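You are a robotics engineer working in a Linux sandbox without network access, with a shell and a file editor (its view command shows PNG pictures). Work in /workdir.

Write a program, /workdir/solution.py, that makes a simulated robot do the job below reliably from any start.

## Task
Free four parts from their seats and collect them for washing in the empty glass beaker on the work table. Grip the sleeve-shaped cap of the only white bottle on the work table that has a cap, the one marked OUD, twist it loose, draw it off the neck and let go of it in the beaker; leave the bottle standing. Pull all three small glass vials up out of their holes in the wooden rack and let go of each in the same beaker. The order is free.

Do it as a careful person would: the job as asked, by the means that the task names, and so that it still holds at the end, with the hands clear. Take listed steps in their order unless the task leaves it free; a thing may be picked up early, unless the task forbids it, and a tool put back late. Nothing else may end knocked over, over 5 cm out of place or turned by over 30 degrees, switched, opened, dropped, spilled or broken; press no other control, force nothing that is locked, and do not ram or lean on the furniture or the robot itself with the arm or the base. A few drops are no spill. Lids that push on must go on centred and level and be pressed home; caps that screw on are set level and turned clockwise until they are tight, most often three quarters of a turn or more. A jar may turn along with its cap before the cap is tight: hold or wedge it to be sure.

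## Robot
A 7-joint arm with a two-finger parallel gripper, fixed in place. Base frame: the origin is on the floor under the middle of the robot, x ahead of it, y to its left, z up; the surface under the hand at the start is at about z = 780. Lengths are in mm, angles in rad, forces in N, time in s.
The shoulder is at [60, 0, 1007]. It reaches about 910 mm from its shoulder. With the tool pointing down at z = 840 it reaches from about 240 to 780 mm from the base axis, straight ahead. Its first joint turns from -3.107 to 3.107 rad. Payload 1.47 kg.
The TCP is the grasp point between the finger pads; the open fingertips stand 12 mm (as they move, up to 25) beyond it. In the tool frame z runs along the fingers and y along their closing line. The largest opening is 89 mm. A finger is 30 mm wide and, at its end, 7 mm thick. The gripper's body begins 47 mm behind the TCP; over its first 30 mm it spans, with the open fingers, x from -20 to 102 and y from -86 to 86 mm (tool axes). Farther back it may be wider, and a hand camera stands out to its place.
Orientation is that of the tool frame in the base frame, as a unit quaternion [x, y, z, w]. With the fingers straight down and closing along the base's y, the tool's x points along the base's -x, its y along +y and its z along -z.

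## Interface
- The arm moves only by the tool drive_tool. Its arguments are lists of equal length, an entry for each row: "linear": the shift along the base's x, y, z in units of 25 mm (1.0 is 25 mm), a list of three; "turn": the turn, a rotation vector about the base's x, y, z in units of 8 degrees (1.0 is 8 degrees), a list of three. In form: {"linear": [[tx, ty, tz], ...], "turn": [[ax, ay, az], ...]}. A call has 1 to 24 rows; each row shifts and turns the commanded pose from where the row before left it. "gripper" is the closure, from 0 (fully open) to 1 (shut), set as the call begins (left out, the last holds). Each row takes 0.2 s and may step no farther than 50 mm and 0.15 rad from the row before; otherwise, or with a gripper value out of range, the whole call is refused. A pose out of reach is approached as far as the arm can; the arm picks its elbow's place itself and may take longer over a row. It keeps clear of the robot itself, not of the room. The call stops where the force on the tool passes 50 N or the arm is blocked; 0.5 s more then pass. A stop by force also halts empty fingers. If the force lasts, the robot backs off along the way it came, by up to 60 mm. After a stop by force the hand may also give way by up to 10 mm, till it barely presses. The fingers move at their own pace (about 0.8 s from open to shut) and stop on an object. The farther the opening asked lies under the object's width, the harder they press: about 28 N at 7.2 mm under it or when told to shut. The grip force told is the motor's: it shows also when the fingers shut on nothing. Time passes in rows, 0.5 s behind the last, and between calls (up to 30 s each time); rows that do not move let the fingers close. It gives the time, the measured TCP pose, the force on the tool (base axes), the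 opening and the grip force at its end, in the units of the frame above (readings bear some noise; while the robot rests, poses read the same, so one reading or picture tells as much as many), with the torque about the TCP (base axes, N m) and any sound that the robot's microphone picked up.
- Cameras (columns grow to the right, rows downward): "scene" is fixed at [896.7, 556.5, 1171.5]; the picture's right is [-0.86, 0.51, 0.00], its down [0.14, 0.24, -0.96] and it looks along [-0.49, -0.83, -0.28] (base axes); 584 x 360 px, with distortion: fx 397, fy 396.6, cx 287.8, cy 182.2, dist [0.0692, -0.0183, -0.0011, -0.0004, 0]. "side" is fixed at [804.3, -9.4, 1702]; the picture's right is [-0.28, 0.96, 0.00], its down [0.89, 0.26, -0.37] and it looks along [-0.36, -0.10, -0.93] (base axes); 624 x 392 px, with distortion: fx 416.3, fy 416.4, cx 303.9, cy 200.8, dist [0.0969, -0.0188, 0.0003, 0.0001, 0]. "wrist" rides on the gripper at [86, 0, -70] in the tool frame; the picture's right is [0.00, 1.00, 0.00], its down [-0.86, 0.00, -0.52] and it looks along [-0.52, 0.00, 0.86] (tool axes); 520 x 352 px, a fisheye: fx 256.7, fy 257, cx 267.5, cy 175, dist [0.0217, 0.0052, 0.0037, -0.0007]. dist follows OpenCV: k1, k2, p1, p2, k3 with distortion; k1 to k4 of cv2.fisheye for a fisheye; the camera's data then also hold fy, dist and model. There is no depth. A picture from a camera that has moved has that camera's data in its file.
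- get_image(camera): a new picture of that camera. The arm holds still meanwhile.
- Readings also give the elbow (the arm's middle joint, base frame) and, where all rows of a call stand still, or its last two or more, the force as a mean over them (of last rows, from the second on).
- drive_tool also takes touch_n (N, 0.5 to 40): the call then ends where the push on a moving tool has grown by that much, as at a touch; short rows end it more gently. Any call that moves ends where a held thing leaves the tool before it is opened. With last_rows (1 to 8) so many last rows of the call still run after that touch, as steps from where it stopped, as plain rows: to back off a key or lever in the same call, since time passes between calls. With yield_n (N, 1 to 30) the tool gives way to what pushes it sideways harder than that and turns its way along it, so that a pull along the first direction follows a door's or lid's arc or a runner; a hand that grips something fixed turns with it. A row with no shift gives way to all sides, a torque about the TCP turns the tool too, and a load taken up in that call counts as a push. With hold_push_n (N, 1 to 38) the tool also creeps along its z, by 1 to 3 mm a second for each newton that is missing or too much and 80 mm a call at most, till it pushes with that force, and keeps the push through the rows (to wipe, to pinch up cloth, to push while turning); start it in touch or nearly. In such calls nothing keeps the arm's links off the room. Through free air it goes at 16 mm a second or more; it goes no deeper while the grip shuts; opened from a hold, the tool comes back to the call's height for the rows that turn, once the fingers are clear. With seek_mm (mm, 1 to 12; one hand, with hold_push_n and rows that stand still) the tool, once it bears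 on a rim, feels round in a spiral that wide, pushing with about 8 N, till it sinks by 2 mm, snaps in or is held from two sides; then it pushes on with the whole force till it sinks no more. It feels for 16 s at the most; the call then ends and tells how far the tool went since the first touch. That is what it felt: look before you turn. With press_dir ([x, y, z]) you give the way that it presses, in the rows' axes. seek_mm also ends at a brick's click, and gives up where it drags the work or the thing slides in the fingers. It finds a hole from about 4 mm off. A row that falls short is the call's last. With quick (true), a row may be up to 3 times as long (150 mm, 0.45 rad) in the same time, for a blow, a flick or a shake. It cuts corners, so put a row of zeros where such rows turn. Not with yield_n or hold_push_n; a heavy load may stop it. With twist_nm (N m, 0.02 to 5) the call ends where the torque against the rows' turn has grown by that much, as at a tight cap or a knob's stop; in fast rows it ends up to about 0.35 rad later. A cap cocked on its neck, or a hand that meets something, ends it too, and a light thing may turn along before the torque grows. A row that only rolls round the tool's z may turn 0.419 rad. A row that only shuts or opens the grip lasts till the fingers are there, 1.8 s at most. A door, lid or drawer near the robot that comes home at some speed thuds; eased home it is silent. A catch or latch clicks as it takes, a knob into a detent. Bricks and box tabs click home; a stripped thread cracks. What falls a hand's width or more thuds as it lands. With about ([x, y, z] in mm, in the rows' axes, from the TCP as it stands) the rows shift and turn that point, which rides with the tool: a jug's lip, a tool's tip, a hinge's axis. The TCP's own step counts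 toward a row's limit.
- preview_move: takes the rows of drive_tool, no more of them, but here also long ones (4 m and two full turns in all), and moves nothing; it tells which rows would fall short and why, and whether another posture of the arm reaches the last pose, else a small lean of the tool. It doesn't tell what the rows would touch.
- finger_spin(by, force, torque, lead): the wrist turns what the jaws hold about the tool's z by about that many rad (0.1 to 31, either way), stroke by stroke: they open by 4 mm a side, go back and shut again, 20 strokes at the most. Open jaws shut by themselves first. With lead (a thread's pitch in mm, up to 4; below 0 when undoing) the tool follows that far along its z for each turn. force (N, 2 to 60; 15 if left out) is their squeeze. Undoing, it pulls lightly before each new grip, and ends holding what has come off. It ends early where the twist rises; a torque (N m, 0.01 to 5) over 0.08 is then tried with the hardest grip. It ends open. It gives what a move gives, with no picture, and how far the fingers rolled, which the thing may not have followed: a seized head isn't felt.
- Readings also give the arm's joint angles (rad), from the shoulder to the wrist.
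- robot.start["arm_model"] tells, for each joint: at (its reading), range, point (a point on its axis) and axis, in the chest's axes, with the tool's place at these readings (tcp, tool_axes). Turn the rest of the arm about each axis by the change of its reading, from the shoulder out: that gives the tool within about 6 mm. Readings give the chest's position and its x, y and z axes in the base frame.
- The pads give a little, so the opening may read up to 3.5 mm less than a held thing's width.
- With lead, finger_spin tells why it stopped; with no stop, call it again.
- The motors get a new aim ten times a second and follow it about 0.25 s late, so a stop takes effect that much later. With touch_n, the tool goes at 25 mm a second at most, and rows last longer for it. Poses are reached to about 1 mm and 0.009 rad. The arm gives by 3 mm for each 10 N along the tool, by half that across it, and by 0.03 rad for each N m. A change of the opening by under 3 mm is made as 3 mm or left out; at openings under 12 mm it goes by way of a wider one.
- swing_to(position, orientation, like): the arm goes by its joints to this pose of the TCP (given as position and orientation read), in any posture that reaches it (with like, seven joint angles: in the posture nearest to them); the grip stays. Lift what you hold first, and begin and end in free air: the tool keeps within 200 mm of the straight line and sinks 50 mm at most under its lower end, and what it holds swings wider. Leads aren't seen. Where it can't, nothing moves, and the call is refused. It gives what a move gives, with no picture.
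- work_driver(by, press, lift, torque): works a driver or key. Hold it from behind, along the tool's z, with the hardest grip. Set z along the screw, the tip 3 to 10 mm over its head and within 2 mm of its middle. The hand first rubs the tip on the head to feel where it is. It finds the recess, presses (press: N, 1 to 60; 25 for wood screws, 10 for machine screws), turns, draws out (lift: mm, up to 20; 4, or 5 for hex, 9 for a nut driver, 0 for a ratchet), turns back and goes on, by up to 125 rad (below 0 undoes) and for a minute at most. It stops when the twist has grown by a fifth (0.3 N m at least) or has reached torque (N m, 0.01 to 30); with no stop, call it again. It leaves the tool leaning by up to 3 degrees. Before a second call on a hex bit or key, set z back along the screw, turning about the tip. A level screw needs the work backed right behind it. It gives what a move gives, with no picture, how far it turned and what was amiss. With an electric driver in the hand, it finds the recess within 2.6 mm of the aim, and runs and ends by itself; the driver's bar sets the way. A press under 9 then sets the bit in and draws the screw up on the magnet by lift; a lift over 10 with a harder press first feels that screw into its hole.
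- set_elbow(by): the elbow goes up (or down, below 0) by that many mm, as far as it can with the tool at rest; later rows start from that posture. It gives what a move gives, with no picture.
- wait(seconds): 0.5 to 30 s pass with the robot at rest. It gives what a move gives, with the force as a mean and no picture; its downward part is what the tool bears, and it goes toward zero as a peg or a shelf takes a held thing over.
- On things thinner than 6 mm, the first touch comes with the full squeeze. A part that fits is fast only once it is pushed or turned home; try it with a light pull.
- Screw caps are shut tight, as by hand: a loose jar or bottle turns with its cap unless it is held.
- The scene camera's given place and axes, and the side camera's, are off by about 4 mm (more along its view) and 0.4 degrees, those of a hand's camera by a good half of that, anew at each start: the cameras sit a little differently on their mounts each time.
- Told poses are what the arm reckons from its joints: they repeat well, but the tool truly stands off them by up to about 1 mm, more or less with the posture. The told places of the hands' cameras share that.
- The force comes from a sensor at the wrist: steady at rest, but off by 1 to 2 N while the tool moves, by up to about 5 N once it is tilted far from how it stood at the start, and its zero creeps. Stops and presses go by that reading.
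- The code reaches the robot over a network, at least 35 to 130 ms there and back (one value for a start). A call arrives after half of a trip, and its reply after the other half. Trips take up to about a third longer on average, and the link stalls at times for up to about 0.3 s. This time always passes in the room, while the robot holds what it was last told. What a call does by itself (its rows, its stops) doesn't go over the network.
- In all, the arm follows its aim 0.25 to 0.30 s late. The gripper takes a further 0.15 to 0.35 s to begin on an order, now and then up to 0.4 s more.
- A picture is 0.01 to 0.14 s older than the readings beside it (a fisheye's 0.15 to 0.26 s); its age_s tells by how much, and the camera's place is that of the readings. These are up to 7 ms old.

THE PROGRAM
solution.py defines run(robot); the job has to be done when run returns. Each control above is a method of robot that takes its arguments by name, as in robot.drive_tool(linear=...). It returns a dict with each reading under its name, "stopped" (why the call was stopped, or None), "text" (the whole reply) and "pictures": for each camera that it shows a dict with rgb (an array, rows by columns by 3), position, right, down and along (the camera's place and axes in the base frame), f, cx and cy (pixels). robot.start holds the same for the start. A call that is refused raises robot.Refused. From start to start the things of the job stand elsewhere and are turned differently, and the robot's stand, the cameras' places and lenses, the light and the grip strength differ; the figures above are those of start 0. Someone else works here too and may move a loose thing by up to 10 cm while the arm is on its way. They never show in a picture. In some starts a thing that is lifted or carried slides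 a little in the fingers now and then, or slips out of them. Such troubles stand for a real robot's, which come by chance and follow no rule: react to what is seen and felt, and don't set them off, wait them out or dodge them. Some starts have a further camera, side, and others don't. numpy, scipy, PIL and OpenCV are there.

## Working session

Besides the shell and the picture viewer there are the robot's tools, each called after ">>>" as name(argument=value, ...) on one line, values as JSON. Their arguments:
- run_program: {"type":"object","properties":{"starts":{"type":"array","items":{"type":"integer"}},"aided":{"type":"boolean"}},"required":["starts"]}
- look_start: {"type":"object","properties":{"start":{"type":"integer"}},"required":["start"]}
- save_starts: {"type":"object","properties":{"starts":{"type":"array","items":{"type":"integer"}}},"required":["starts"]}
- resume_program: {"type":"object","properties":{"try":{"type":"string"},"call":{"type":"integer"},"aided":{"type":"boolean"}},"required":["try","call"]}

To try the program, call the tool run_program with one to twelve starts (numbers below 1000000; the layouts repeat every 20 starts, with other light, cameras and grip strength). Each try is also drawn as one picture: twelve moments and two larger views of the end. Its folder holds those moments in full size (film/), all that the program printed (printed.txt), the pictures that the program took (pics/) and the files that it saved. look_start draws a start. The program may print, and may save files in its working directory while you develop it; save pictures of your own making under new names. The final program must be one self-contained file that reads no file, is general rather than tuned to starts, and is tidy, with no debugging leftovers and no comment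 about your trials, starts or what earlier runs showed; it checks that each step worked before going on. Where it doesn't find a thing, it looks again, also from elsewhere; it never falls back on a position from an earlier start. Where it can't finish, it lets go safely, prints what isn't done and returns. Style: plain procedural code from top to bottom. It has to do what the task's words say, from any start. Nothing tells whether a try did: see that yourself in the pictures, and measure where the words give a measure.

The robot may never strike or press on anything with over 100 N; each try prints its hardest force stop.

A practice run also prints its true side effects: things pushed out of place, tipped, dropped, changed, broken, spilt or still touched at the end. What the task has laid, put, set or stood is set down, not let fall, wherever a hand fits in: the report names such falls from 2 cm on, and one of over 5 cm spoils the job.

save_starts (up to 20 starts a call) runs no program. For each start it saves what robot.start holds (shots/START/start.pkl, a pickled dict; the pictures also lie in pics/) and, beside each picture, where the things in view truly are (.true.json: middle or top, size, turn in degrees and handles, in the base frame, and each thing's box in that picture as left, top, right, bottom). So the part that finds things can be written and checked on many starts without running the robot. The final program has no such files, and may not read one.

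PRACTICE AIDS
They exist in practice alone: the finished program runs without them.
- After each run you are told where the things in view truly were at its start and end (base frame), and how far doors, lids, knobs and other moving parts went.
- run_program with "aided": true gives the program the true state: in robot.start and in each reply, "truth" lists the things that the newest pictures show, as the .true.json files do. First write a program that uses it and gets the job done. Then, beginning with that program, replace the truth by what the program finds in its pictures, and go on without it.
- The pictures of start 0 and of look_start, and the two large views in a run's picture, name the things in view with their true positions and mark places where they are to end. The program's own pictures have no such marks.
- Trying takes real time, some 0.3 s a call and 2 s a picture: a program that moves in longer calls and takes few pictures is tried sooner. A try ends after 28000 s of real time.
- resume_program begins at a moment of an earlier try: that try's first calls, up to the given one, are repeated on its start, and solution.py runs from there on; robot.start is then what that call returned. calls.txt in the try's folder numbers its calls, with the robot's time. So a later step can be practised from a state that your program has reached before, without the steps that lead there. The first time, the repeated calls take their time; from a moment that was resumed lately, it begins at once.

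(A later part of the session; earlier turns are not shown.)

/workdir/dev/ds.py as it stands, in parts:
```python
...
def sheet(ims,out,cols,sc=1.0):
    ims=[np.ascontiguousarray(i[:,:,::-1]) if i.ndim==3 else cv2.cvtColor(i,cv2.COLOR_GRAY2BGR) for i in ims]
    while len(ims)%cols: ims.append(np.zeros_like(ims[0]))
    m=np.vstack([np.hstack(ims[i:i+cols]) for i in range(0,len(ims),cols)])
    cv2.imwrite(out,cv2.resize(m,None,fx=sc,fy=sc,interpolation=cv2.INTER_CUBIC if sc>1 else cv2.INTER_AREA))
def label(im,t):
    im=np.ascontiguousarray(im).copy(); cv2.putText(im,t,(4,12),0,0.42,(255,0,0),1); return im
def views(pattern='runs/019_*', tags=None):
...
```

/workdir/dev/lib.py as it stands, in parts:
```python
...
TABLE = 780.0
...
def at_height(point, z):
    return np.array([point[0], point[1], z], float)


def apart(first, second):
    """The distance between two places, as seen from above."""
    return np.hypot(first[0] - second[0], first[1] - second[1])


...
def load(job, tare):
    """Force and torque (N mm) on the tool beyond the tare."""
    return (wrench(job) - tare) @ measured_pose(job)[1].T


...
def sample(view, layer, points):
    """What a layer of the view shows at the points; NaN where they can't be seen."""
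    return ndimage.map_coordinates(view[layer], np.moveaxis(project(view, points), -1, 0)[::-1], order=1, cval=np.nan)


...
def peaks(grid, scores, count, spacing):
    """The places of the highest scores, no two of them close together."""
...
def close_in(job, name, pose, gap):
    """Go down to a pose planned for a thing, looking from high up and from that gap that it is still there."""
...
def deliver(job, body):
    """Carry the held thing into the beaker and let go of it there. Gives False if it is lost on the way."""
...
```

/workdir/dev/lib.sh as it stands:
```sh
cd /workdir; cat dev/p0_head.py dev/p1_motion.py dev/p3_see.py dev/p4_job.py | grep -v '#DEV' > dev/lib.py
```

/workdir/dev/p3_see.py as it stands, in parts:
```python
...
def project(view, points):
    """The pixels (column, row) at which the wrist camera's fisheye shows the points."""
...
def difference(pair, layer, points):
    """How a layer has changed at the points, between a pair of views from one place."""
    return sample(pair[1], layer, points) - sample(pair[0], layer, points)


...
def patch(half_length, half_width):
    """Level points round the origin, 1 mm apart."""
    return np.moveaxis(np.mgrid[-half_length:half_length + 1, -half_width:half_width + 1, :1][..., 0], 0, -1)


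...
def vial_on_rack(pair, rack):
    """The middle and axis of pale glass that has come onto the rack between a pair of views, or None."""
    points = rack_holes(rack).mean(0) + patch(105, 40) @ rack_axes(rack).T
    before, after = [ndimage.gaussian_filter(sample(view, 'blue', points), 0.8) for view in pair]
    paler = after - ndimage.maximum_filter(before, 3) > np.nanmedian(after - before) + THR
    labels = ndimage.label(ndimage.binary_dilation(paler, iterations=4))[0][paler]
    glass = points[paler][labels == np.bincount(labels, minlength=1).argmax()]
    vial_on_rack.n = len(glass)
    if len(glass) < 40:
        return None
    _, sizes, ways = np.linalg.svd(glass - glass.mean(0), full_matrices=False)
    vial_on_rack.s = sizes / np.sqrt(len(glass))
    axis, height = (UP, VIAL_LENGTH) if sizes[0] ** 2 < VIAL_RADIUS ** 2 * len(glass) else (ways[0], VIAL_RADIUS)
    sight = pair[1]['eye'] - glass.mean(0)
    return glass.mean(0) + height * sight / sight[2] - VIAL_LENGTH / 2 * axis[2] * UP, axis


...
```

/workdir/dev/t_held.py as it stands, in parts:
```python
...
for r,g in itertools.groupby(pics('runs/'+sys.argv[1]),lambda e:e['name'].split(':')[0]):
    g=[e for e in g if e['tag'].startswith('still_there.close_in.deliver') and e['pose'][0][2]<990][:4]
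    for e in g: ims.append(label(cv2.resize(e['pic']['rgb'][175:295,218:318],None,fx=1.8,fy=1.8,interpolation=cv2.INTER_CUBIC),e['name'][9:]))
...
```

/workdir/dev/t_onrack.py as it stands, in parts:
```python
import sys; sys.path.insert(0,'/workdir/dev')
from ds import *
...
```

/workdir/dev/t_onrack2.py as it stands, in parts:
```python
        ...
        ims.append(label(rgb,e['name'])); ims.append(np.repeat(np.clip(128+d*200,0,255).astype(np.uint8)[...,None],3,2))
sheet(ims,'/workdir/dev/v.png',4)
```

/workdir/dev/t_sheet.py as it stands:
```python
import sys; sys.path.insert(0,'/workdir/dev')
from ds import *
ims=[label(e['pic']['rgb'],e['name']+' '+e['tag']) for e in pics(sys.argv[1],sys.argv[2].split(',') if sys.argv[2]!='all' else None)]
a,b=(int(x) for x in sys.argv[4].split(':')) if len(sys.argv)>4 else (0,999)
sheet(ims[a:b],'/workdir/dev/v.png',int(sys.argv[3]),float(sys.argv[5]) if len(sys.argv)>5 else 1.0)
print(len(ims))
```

```bash
cd /workdir; python3 - <<'EOF'
s=open('dev/p3_see.py').read()
s=s.replace("+ THR","+ 0.05").replace("    vial_on_rack.n = len(glass)\n","").replace("    vial_on_rack.s = sizes / np.sqrt(len(glass))\n","").replace("if len(glass) < 40:","if len(glass) < 90:")
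open('dev/p3_see.py','w').write(s)
EOF
sh dev/lib.sh; cat > dev/t_landed.py <<'EOF'
import sys; sys.path.insert(0,'/workdir/dev')
from ds import *
from lib import *
import itertools
ims=[]
for run,g in itertools.groupby(views(sys.argv[1],['still_there.close_in.deliver','still_there.deliver.collect_cap','still_there.deliver.collect_vials']),lambda x:x[0]['run']):
    g=list(g); out=[]
    for i,(e,v) in enumerate(g):
        if 'collect' not in e['tag']: continue
        e0,v0=g[i-2]
        b=e['belief']['beaker']
        P=at_height(b,TABLE+20)+0.5*patch(90,90)
        d=difference((v0,v),'blue',P); d=np.nan_to_num(d-np.nanmedian(d))
        px=project(v,P).astype(np.float32)
        rgb=cv2.remap(e['pic']['rgb'],px[...,0],px[...,1],cv2.INTER_CUBIC)
        ims.append(label(rgb,e['name'])); ims.append(np.repeat(np.clip(128+d*300,0,255).astype(np.uint8)[...,None],3,2))
        out.append(round(float(np.linalg.norm(v['eye']-v0['eye'])),1))
    print(run,out)
sheet(ims,'/workdir/dev/v.png',8)
EOF
python3 dev/t_landed.py 'runs/021_start20*'
```

```text
021_start200 [1.5, 3.3, 1.4, 3.3]
021_start201 [3.5, 2.7, 1.9, 3.2]
021_start203 [0.9, 1.8, 1.2, 0.8]
021_start204 [2.5, 0.7, 1.0, 1.2]
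021_start205 [0.5, 1.4, 1.9, 2.1]
021_start208 [2.2, 2.0, 0.7, 2.8]
021_start209 [5.2, 2.8, 4.9, 3.9]
```

View /workdir/dev/v.png

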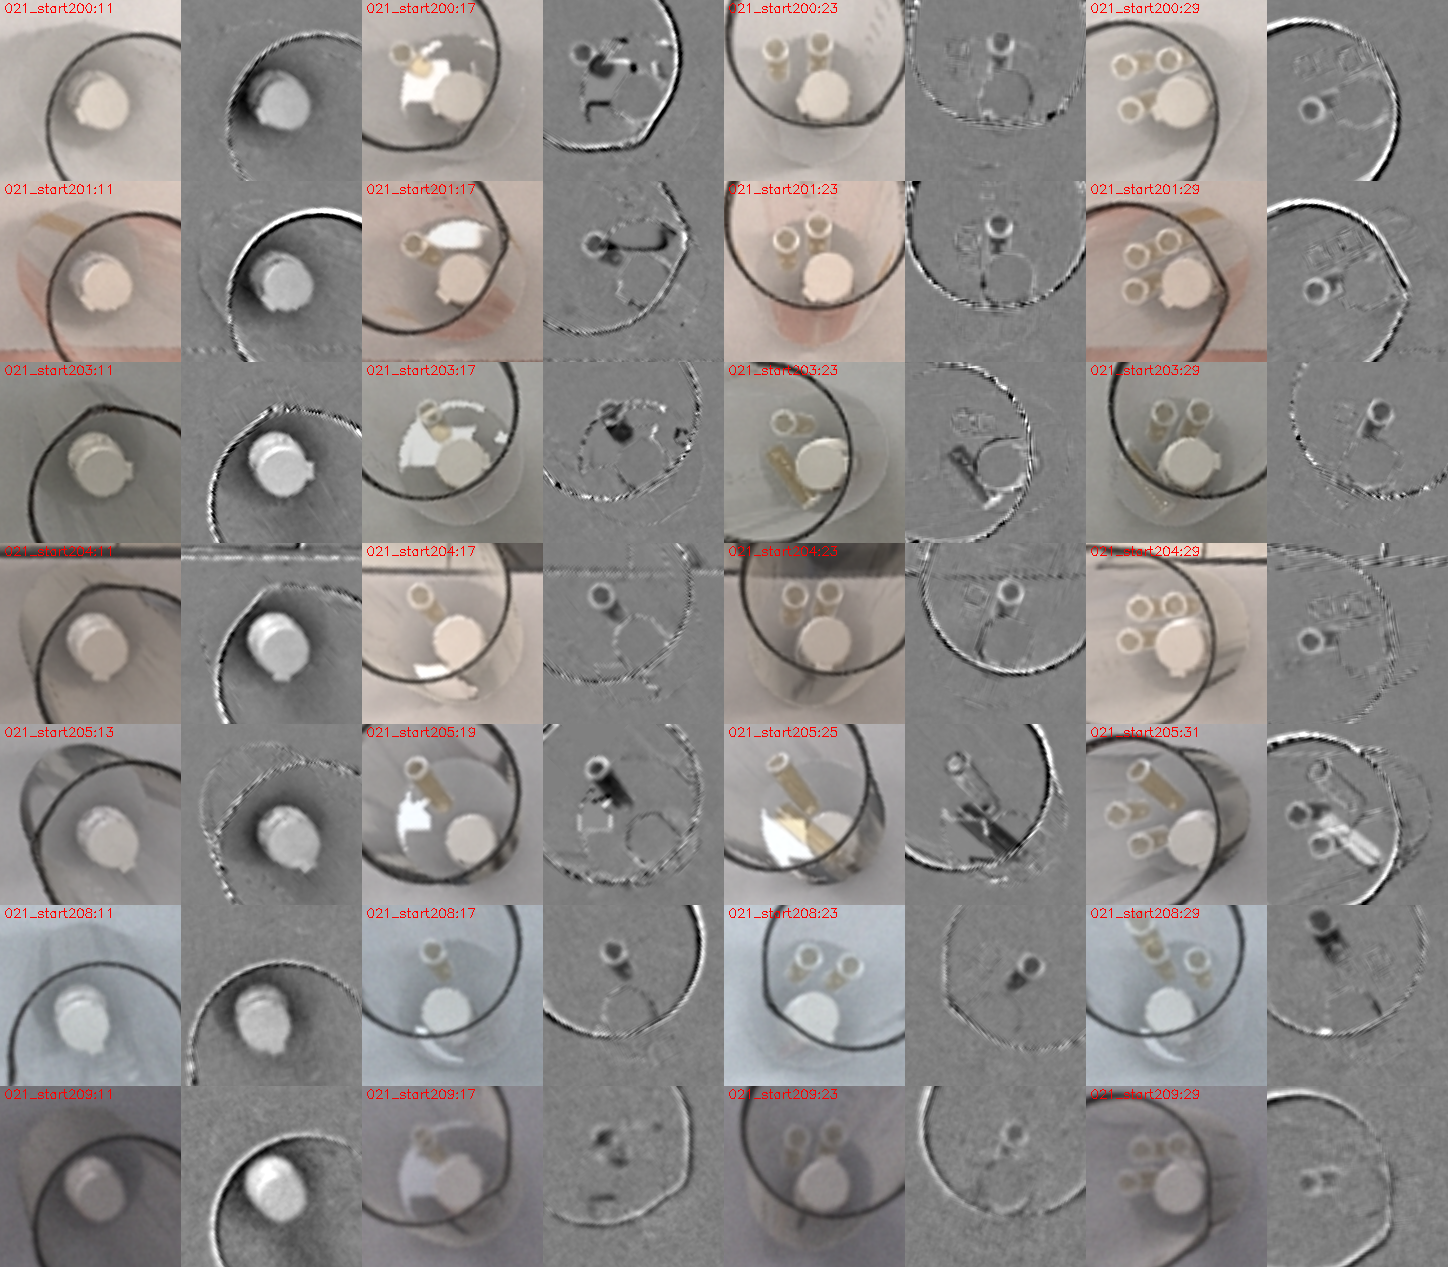

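```bash
cd /workdir; cat > dev/t_landed2.py <<'EOF'
import sys; sys.path.insert(0,'/workdir/dev')
from ds import *
from lib import *
import itertools
for run,g in itertools.groupby(views(sys.argv[1],['still_there.close_in.deliver','still_there.deliver.collect_cap','still_there.deliver.collect_vials']),lambda x:x[0]['run']):
    g=list(g); out=[]
    for i,(e,v) in enumerate(g):
        if 'collect' not in e['tag']: continue
        e0,v0=g[i-2]
        b=e['belief']['beaker']
        P=at_height(b,TABLE+20)+patch(45,45)
        cap='cap' in e['tag']
        d=difference((v0,v),'light' if cap else 'amber',P); d=np.nan_to_num(d-np.nanmedian(d))
        if cap: d=np.clip(d,-.1,.1)
        m=ndimage.gaussian_filter(d,7 if cap else 3)*(apart(P.T,b).T<36)
        pk=peaks(P,m,2,32)
        out.append('%.3f/%.3f'%tuple(m[(P==p).all(-1)][0] for p in pk))
    print(run,out)
EOF
python3 dev/t_landed2.py 'runs/02[01]_start*'
```

```text
020_start102 ['0.070/0.003', '0.146/0.008', '0.158/0.013', '0.148/0.021']
020_start106 ['0.067/0.010', '0.109/0.004', '0.164/0.004', '0.072/0.006']
020_start107 ['0.014/0.005', '0.149/0.007', '0.156/0.008', '0.077/0.007']
020_start110 ['0.069/0.011', '0.155/0.009', '0.083/0.012', '0.076/0.005']
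021_start200 ['0.069/0.012', '0.152/0.007', '0.080/0.010', '0.071/0.003']
021_start201 ['0.072/0.016', '0.110/0.015', '0.091/0.008', '0.084/0.008']
021_start203 ['0.080/0.010', '0.127/0.006', '0.162/0.005', '0.088/0.011']
021_start204 ['0.080/0.014', '0.094/0.005', '0.074/0.005', '0.080/0.004']
021_start205 ['0.078/0.012', '0.169/0.007', '0.163/0.018', '0.080/0.005']
021_start208 ['0.078/0.011', '0.092/0.003', '0.096/0.005', '0.109/0.005']
021_start209 ['0.081/0.015', '0.080/0.007', '0.063/0.009', '0.075/0.015']
021_start211 ['0.080/0.011', '0.096/0.004', '0.081/0.006', '0.073/0.014']
021_start212 ['0.082/0.011', '0.108/0.007', '0.016/0.008', '0.100/0.005']
021_start213 ['0.080/0.006', '0.090/0.005', '0.077/0.014', '0.076/0.012']
021_start214 ['0.080/0.014', '0.088/0.005', '0.092/0.007', '0.083/0.005']
021_start215 ['0.082/0.016', '0.128/0.008', '0.172/0.012', '0.064/0.010']
```

```bash
cd /workdir; python3 dev/t_landed.py 'runs/02[01]_start[12][01][72]'
```

```text
020_start102 [1.8, 2.7, 1.7, 2.9]
020_start107 [1.1, 2.2, 2.5, 2.9]
021_start212 [4.5, 3.0, 1.3, 2.4]
```

View /workdir/dev/v.png

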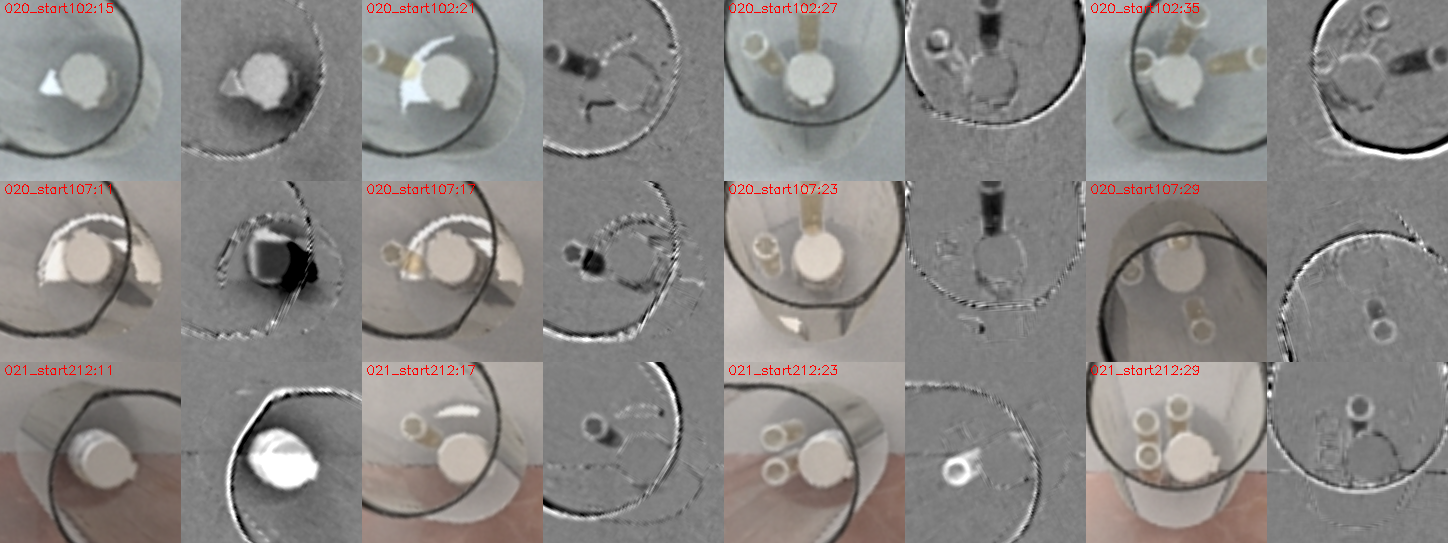

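```bash
cd /workdir; cat > dev/t_landed2.py <<'EOF'
import sys; sys.path.insert(0,'/workdir/dev')
from ds import *
from lib import *
import itertools
def novelty(pair, points, n):
    before, after = [ndimage.gaussian_filter(sample(view,'blue',points),0.8) for view in pair]
    after -= np.nanmedian(after - before)
    return np.nan_to_num(after - np.clip(after, ndimage.minimum_filter(before, n), ndimage.maximum_filter(before, n)))
for run,g in itertools.groupby(views(sys.argv[1],['still_there.close_in.deliver','still_there.deliver.collect_cap','still_there.deliver.collect_vials']),lambda x:x[0]['run']):
    g=list(g); out=[]
    for n in (3,5):
      for i,(e,v) in enumerate(g):
        if 'collect' not in e['tag']: continue
        e0,v0=g[i-2]
        b=e['belief']['beaker']
        P=at_height(b,TABLE+20)+patch(45,45)
        m=ndimage.gaussian_filter(np.minimum(abs(novelty((v0,v),P,n)),0.1),3)*(apart(P.T,b).T<36)
        pk=peaks(P,m,2,32)
        out.append('%.3f/%.3f'%tuple(m[(P==p).all(-1)][0] for p in pk))
    print(run,*out)
EOF
python3 dev/t_landed2.py 'runs/02[01]_start*'
```

```text
020_start102 0.100/0.030 0.092/0.019 0.096/0.024 0.094/0.053 0.100/0.023 0.091/0.012 0.095/0.019 0.094/0.026
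020_start106 0.100/0.033 0.095/0.010 0.094/0.015 0.053/0.005 0.100/0.025 0.093/0.009 0.093/0.012 0.047/0.003
020_start107 0.100/0.030 0.083/0.039 0.096/0.035 0.066/0.016 0.099/0.023 0.069/0.019 0.095/0.028 0.063/0.009
020_start110 0.100/0.064 0.096/0.020 0.066/0.016 0.098/0.009 0.100/0.052 0.096/0.009 0.058/0.007 0.097/0.004
021_start200 0.100/0.022 0.076/0.033 0.061/0.028 0.061/0.011 0.100/0.014 0.063/0.021 0.054/0.021 0.050/0.003
021_start201 0.100/0.041 0.078/0.031 0.069/0.014 0.066/0.018 0.100/0.010 0.070/0.005 0.063/0.009 0.056/0.010
021_start203 0.100/0.021 0.086/0.005 0.088/0.010 0.068/0.009 0.100/0.014 0.070/0.002 0.084/0.008 0.061/0.006
021_start204 0.100/0.016 0.070/0.010 0.066/0.013 0.066/0.006 0.100/0.009 0.066/0.008 0.061/0.004 0.057/0.003
021_start205 0.100/0.041 0.095/0.010 0.091/0.013 0.089/0.067 0.100/0.030 0.094/0.006 0.084/0.005 0.082/0.064
021_start208 0.100/0.036 0.075/0.006 0.080/0.011 0.093/0.027 0.100/0.031 0.073/0.006 0.077/0.008 0.088/0.013
021_start209 0.100/0.087 0.051/0.017 0.044/0.013 0.041/0.011 0.100/0.021 0.026/0.007 0.032/0.011 0.027/0.006
021_start211 0.100/0.026 0.091/0.027 0.061/0.030 0.059/0.009 0.100/0.016 0.084/0.015 0.049/0.015 0.048/0.006
021_start212 0.100/0.038 0.076/0.012 0.091/0.017 0.060/0.008 0.100/0.029 0.073/0.008 0.087/0.009 0.052/0.002
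021_start213 0.100/0.012 0.072/0.007 0.067/0.013 0.068/0.008 0.100/0.008 0.070/0.006 0.061/0.007 0.061/0.007
021_start214 0.100/0.038 0.075/0.029 0.074/0.006 0.063/0.013 0.100/0.013 0.074/0.028 0.071/0.003 0.058/0.004
021_start215 0.100/0.069 0.087/0.052 0.096/0.012 0.058/0.010 0.100/0.057 0.074/0.005 0.096/0.009 0.050/0.008
```

```bash
cd /workdir; python3 - <<'EOF'
import json,glob,collections,numpy as np
D=collections.defaultdict(dict)
for f in glob.glob('shots/*/pics/*.true.json'):
    s=int(f.split('/')[1]); j=json.load(open(f))
    for t in (j if isinstance(j,list) else j.get('things',j)):
        c=t.get('centre',t.get('top',t.get('middle')))
        if c and 0<c[0]<1300 and abs(c[1])<900 and c[2]>700: D[t['name']][(s,round(c[0]),round(c[1]))]=(c,t.get('size'))
for n,v in D.items():
    C=np.array([c for c,_ in v.values()]); print(n,len(v),C.min(0),C.max(0),list(v.values())[0][1])
for s in range(20):
    print(s,{n[-6:]:[k[1:] for k in v if k[0]==s] for n,v in D.items() if 'vial' != n[-4:]})
EOF
```

```text
perfume stock bottle 20 [ 379. -330.  853.] [856. 281. 853.] [69.0, 69.0, 146.0]
beaker 20 [ 370. -332.  784.] [692.  -9. 784.] [47.0, 47.0]
glass vial 47 [475.  50. 804.] [753. 250. 804.] [12.0, 12.0, 36.0]
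bottle cap 12 [ 379. -330.  922.] [744. 164. 922.] [28.0, 28.0, 25.0]
vial rack 6 [590.  50. 790.] [740. 250. 790.] [168.0, 40.0, 20.0]
lab beaker 12 [ 371. -332.  827.] [654. -54. 827.] [75.0, 71.0, 95.0]
0 {'bottle': [(578, -232)], 'beaker': [(634, -54)], 'le cap': [(578, -232)], 'l rack': [(740, 50)]}
1 {'bottle': [(533, -269)], 'beaker': [], 'le cap': [(533, -269)], 'l rack': []}
2 {'bottle': [(856, -49)], 'beaker': [(533, -113)], 'le cap': [], 'l rack': []}
3 {'bottle': [(471, 83)], 'beaker': [], 'le cap': [(471, 83)], 'l rack': [(590, 250)]}
4 {'bottle': [(623, -4)], 'beaker': [(458, -148)], 'le cap': [(623, -4)], 'l rack': []}
5 {'bottle': [(716, 281)], 'beaker': [(514, -125)], 'le cap': [], 'l rack': []}
6 {'bottle': [(787, -136)], 'beaker': [(501, -182)], 'le cap': [], 'l rack': []}
7 {'bottle': [(446, -71)], 'beaker': [(445, -331)], 'le cap': [(446, -71)], 'l rack': []}
8 {'bottle': [(477, -330)], 'beaker': [(371, -312)], 'le cap': [(477, -330)], 'l rack': []}
9 {'bottle': [(535, -185)], 'beaker': [], 'le cap': [], 'l rack': []}
10 {'bottle': [(744, -102)], 'beaker': [(629, -135)], 'le cap': [(744, -102)], 'l rack': [(640, 100)]}
11 {'bottle': [(513, 164)], 'beaker': [(654, -193)], 'le cap': [(513, 164)], 'l rack': []}
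12 {'bottle': [(387, 103)], 'beaker': [], 'le cap': [(387, 103)], 'l rack': []}
13 {'bottle': [(379, -151)], 'beaker': [(469, -332)], 'le cap': [(379, -151)], 'l rack': []}
14 {'bottle': [(801, -96)], 'beaker': [], 'le cap': [], 'l rack': []}
15 {'bottle': [(479, -235)], 'beaker': [(553, -81)], 'le cap': [(479, -235)], 'l rack': []}
16 {'bottle': [(576, -152)], 'beaker': [], 'le cap': [(576, -152)], 'l rack': [(640, 50)]}
17 {'bottle': [(716, 37)], 'beaker': [], 'le cap': [], 'l rack': []}
18 {'bottle': [(486, -97)], 'beaker': [], 'le cap': [], 'l rack': [(590, 150)]}
19 {'bottle': [(586, -260)], 'beaker': [(483, -83)], 'le cap': [], 'l rack': [(690, 100)]}
```

```bash
cd /workdir; python3 dev/t_sheet.py 'runs/021_start20[035]' survey 3 0:9
```

```text
9
```

View /workdir/dev/v.png

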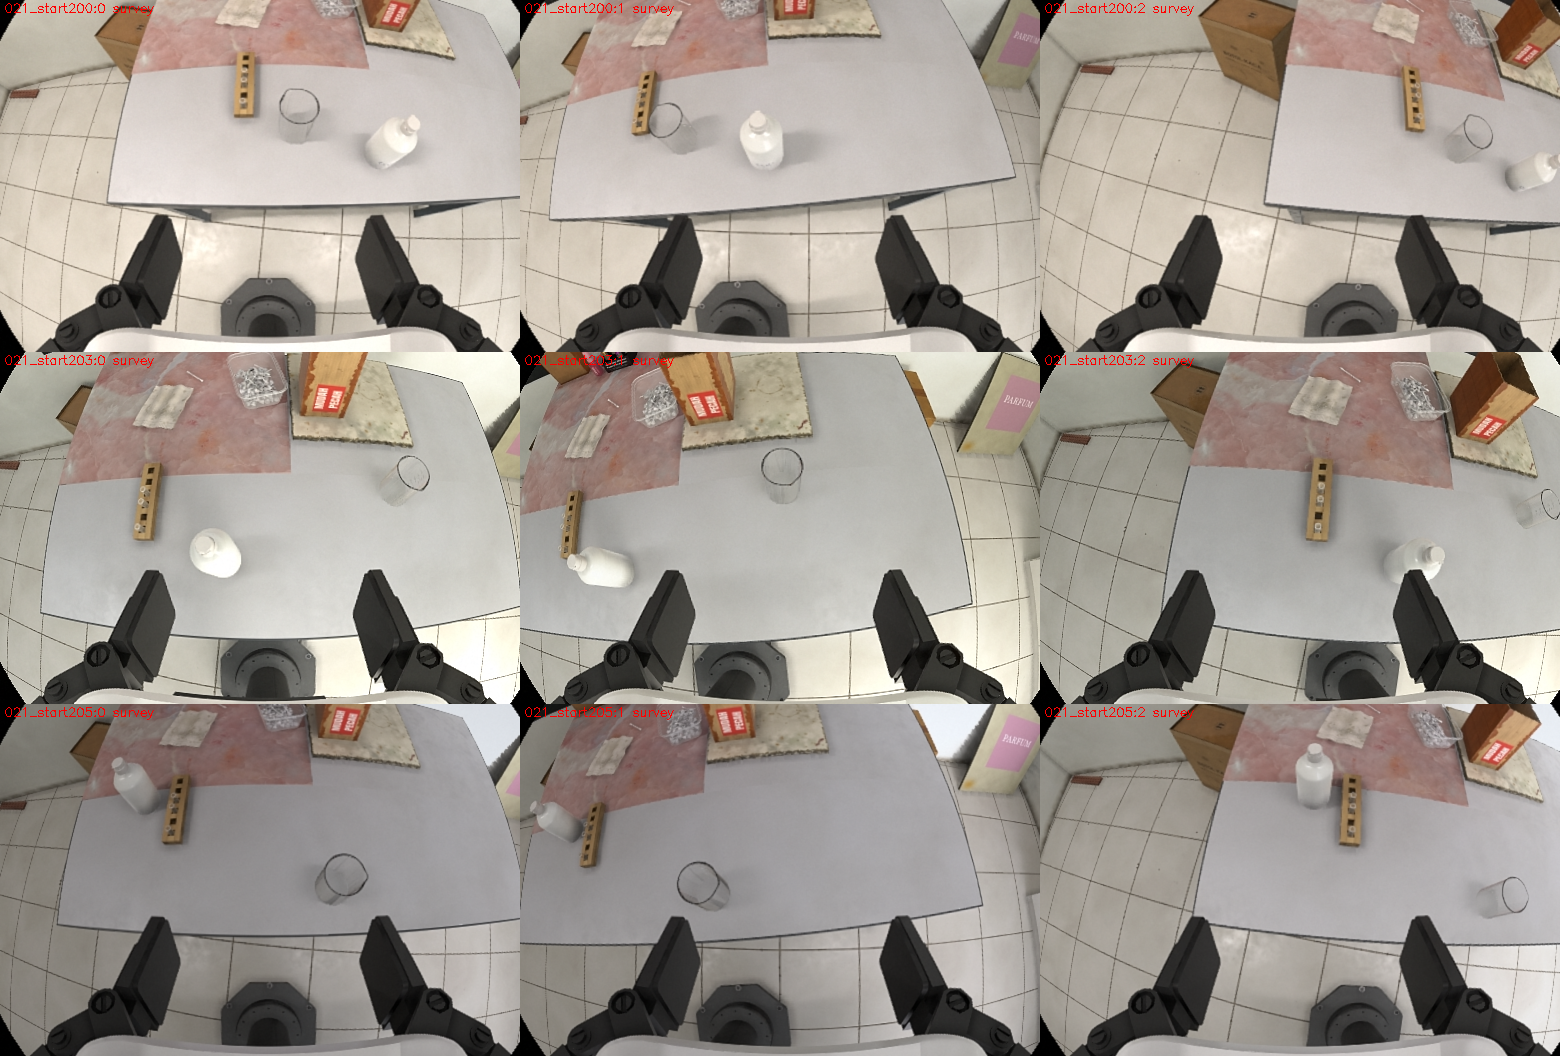

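```bash
cd /workdir; grep -h drop runs/022_*/printed.txt | cut -c1-150
```

```text
drop 1 [ 591. -214. 1010.] [([562.0, -154.0, 793.0], 180)]
drop 2 [ 754.   47. 1010.] [([764.0, 60.0, 806.0], 90)]
drop 1 [ 495.   45. 1010.] [([558.0, -321.0, 793.0], 180)]
drop 2 [ 615. -110. 1010.] [([606.0, -109.0, 798.0], 0)]
drop 3 [586. 250. 875.] []
drop 4 [ 594.  126. 1010.] [([583.0, 123.0, 798.0], 0)]
drop 5 [ 581.  -48. 1010.] [([571.0, -48.0, 798.0], 0)]
drop 1 [ 602.  -48. 1010.] [([594.0, -51.0, 793.0], 0)]
drop 2 [ 703.   97. 1010.] [([694.0, 95.0, 798.0], 0)]
drop 3 [686. 150. 885.] []
drop 4 [ 671.  -11. 1010.] [([661.0, -11.0, 798.0], 0)]
drop 5 [ 636.  124. 1010.] [([627.0, -17.0, 798.0], 0)]
drop 1 [ 388. -159. 1010.] [([480.0, -147.0, 793.0], 90)]
drop 2 [ 521. -115. 1010.] [([512.0, -115.0, 798.0], 0)]
drop 3 [536.  50. 880.] []
drop 4 [ 522.  -33. 1010.] [([458.0, -76.0, 786.0], 91)]
drop 5 [ 481.  -26. 1010.] [([462.0, -36.0, 786.0], 90)]
drop 1 [ 680.  -84. 1010.] [([671.0, -85.0, 793.0], 0)]
drop 2 [ 646.   28. 1010.] [([645.0, 7.0, 786.0], 91)]
drop 3 [636. 150. 904.] []
drop 4 [ 622.  -55. 1010.] [([613.0, -55.0, 798.0], 0)]
drop 5 [ 599. -123. 1010.] [([590.0, -123.0, 798.0], 0)]
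drop 1 [ 593. -262. 1010.] [([585.0, -258.0, 980.0], 0)]
drop 2 [ 558.  -23. 1010.] [([560.0, -14.0, 786.0], 90)]
drop 3 [686. 100. 862.] []
drop 4 [ 664.   81. 1010.] [([655.0, 82.0, 818.0], 0)]
drop 5 [ 558.    8. 1010.] [([544.0, 30.0, 786.0], 91)]
```

```bash
cd /workdir; cat dev/t_plan.py; cat dev/undef.py; grep -h release runs/021_start208/trace.txt runs/021_start205/trace.txt; grep 'bottle' runs/02[01]_*/trace.txt | grep again | awk '$6<0.52' | cut -c1-120
```

```text
import sys; sys.path.insert(0,'/workdir/dev')
from lib import *
import time
np.set_printoptions(precision=1,suppress=True)
for bk,bt,rk in (((632,-55.),(578,-232.),(740,50,0.)),((443,-332.),(446,-71.),(590,100,0.)),((629,-133.),(744,-102.),(640,100,0.))):
  job={'shoulder':np.array([60,0,1007.]),'reading':{'opening':12},'rack':np.array(rk),'beaker':np.array(bk),'bottle':np.array(bt),'spots':[]}
  def spread(p,a,o):
    q=p+finger_points(o,30).reshape(-1,3)@a.T; return apart(q[q[:,2]<BEAKER_RIM].T,job['beaker']).max().round(1)
  def at(p,a,o): job['reading']=dict(position=p,orientation=Rotation.from_matrix(a).as_quat(),opening=o)
  for lean in (0.8,0.5,0.3,0):
    p,a=cap_grip(job['bottle'],CAP_LEDGE+4,0,lean,9); at(p,a,24.5); body=held_body(job,14,[at_height(job['bottle'],z) for z in (913,938)])
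    p,a=plan_release(job,body,np.clip(lean-.35,0,.3)); spot=(p+a@body.mean(0))[:2]-job['beaker']; print(lean,'rel',p-at_height(job['beaker'],0),round(np.degrees(heading_of(a))),spot,spread(p,a,24.5))
  job['spots'].append((spot,23.3))
  V=[np.array([rk[0]+x,rk[1]]) for x in (13,-13,-65)]
  for i in range(3):
    p,a=plan_vial_grip(job,V[i],V[i+1:]); at(p,a,12); body=held_body(job,6,[at_height(V[i],z) for z in (786,822)])
    print(p,np.degrees([heading_of(a),np.arcsin(a[2,0])]),body.mean(0),end=''); t=time.time()
    p,a=plan_release(job,body,0); spot=(p+a@body.mean(0))[:2]-job['beaker']; job['spots'].append((spot,17)); print('  rel',p-at_height(job['beaker'],0),round(np.degrees(heading_of(a))),spot,spread(p,a,12))
import sys,symtable,builtins,ast
src=open(sys.argv[1]).read(); top=symtable.symtable(src,'s','exec')
G={s.get_name() for s in top.get_symbols() if s.is_assigned() or s.is_imported() or s.is_namespace()}
used=set()
def walk(t):
    for s in t.get_symbols():
        if s.is_referenced() and (s.is_global() or t is top):
            used.add(s.get_name())
            if s.get_name() not in G and not hasattr(builtins,s.get_name()): print('UNDEFINED',s.get_name(),'in',t.get_name())
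        if t is not top and s.is_local() and s.get_name() in G: print('shadow',s.get_name(),'in',t.get_name())
    for c in t.get_children(): walk(c)
walk(top); print('unused',sorted(G-used-{'run'})); print('lines',src.count('\n'),'long',[i+1 for i,l in enumerate(src.split('\n')) if len(l)>120 and '#DEV' not in l][:12])
release 0 True 0.0 [369.8, -310.9, 862.6] 24.5 [-164.79   -0.  ] [9.3  1.93]
release 0 True 0.0 [363.2, -313.5, 864.4] 11.2 [29.83  0.  ] [-13.82  -8.43]
release 0 True 0.0 [366.2, -305.6, 864.0] 11.5 [-45.09   0.  ] [-11.37  11.29]
release 0 True 0.0 [364.1, -313.0, 864.2] 11.2 [30.05 -0.  ] [-14.07  -7.57]
release 0 True 0.0 [514.5, -123.7, 863.5] 23.9 [-135.34    0.  ] [6.91 7.28]
release 0 True 0.0 [511.2, -126.1, 868.1] 11.3 [44.82 17.19] [-4.02 -3.05]
release 0 False 2.6 [510.2, -127.1, 866.1] 11.5 [44.92  0.  ] [-12.47 -11.86]
release 0 True 0.0 [516.3, -130.2, 863.1] 11.3 [104.87   0.  ] [  5.22 -15.48]
runs/020_start102/trace.txt:see 22 239.8 again bottle 0.51 [853.66 -44.81] d 0.8 
runs/020_start102/trace.txt:see 36 352.8 again bottle 0.5 [854.07 -45.44] d 0.5 
runs/020_start106/trace.txt:see 16 197.2 again bottle 0.46 [ 786.36 -134.96] d 1.0 
runs/020_start106/trace.txt:see 22 242.2 again bottle 0.46 [ 786.78 -134.96] d 0.4 
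runs/020_start106/trace.txt:see 30 304.4 again bottle 0.46 [ 786.15 -134.96] d 0.6 
runs/020_start106/trace.txt:see 38 368.3 again bottle 0.47 [ 786.57 -135.17] d 0.5 
runs/020_start107/trace.txt:see 12 151.2 again bottle 0.07 [445.9  -70.26] d 1.3 
runs/020_start107/trace.txt:see 18 202.3 again bottle 0.07 [445.94 -70.34] d 1.3 
runs/020_start107/trace.txt:see 24 252.5 again bottle 0.06 [445.74 -70.55] d 1.2 
runs/020_start107/trace.txt:see 30 306.8 again bottle 0.08 [445.32 -69.93] d 0.6 
runs/021_start200/trace.txt:see 12 145.7 again bottle 0.25 [ 572.81 -233.17] d 6.1 
runs/021_start200/trace.txt:see 18 190.3 again bottle 0.22 [ 572.39 -233.08] d 6.4 
runs/021_start200/trace.txt:see 24 234.5 again bottle 0.18 [ 572.48 -233.58] d 6.5 
runs/021_start200/trace.txt:see 30 282.8 again bottle 0.23 [ 576.35 -225.71] d 5.6 
runs/021_start201/trace.txt:see 7 106.2 again bottle 0.49 [ 532.94 -270.08] d 0.6 
runs/021_start203/trace.txt:see 12 156.2 again bottle 0.15 [472.44  84.53] d 1.2 
runs/021_start203/trace.txt:see 18 210.0 again bottle 0.16 [472.64  84.74] d 1.5 
runs/021_start203/trace.txt:see 24 262.2 again bottle 0.15 [472.39  84.9 ] d 1.4 
runs/021_start203/trace.txt:see 30 313.4 again bottle 0.15 [472.85  84.74] d 1.7 
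runs/021_start204/trace.txt:see 8 108.7 again bottle 0.49 [624.04  -3.41] d 0.5 
runs/021_start204/trace.txt:see 12 148.3 again bottle 0.43 [623.87  -2.45] d 1.0 
runs/021_start204/trace.txt:see 18 195.4 again bottle 0.44 [624.29  -2.04] d 0.6 
runs/021_start204/trace.txt:see 24 241.8 again bottle 0.43 [624.08  -2.45] d 0.5 
runs/021_start204/trace.txt:see 30 292.0 again bottle 0.41 [624.08  -2.66] d 0.7 
runs/021_start208/trace.txt:see 7 108.1 again bottle 0.45 [ 476.81 -330.21] d 1.0 
runs/021_start208/trace.txt:see 8 111.7 again bottle 0.47 [ 477.44 -330.  ] d 0.7 
runs/021_start209/trace.txt:see 12 158.8 again bottle 0.0 [ 519.5  -203.25] d 23.1 
runs/021_start209/trace.txt:see 18 211.0 again bottle 0.0 [ 519.5  -203.25] d 23.1 
runs/021_start209/trace.txt:see 24 258.8 again bottle 0.0 [ 519.5  -203.25] d 23.1 
runs/021_start209/trace.txt:see 30 310.7 again bottle 0.0 [ 519.5  -203.25] d 23.1 
runs/021_start211/trace.txt:see 12 157.9 again bottle 0.37 [508.86 164.  ] d 2.0 
runs/021_start211/trace.txt:see 18 207.9 again bottle 0.37 [509.28 164.13] d 1.6 
runs/021_start211/trace.txt:see 24 257.4 again bottle 0.37 [512.32 164.75] d 1.6 
runs/021_start211/trace.txt:see 30 309.5 again bottle 0.38 [507.15 163.71] d 3.8 
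runs/021_start212/trace.txt:see 12 150.2 again bottle 0.37 [388.4  104.43] d 2.7 
runs/021_start212/trace.txt:see 18 196.9 again bottle 0.4 [388.61 104.01] d 2.5 
runs/021_start212/trace.txt:see 24 245.6 again bottle 0.36 [388.4 103.8] d 2.3 
runs/021_start212/trace.txt:see 30 292.1 again bottle 0.4 [388.61 103.8 ] d 2.4 
runs/021_start213/trace.txt:see 7 105.8 again bottle 0.48 [ 378.15 -150.96] d 0.9 
runs/021_start213/trace.txt:see 12 150.5 again bottle 0.0 [ 361.81 -167.29] d 23.1 
runs/021_start213/trace.txt:see 18 197.3 again bottle 0.0 [ 361.81 -167.29] d 23.1 
runs/021_start213/trace.txt:see 24 244.7 again bottle 0.0 [ 361.81 -167.29] d 23.1 
runs/021_start213/trace.txt:see 30 291.9 again bottle 0.0 [ 361.81 -167.29] d 23.1 
runs/021_start215/trace.txt:see 7 111.3 again bottle 0.46 [ 479.8  -235.21] d 0.5 
```

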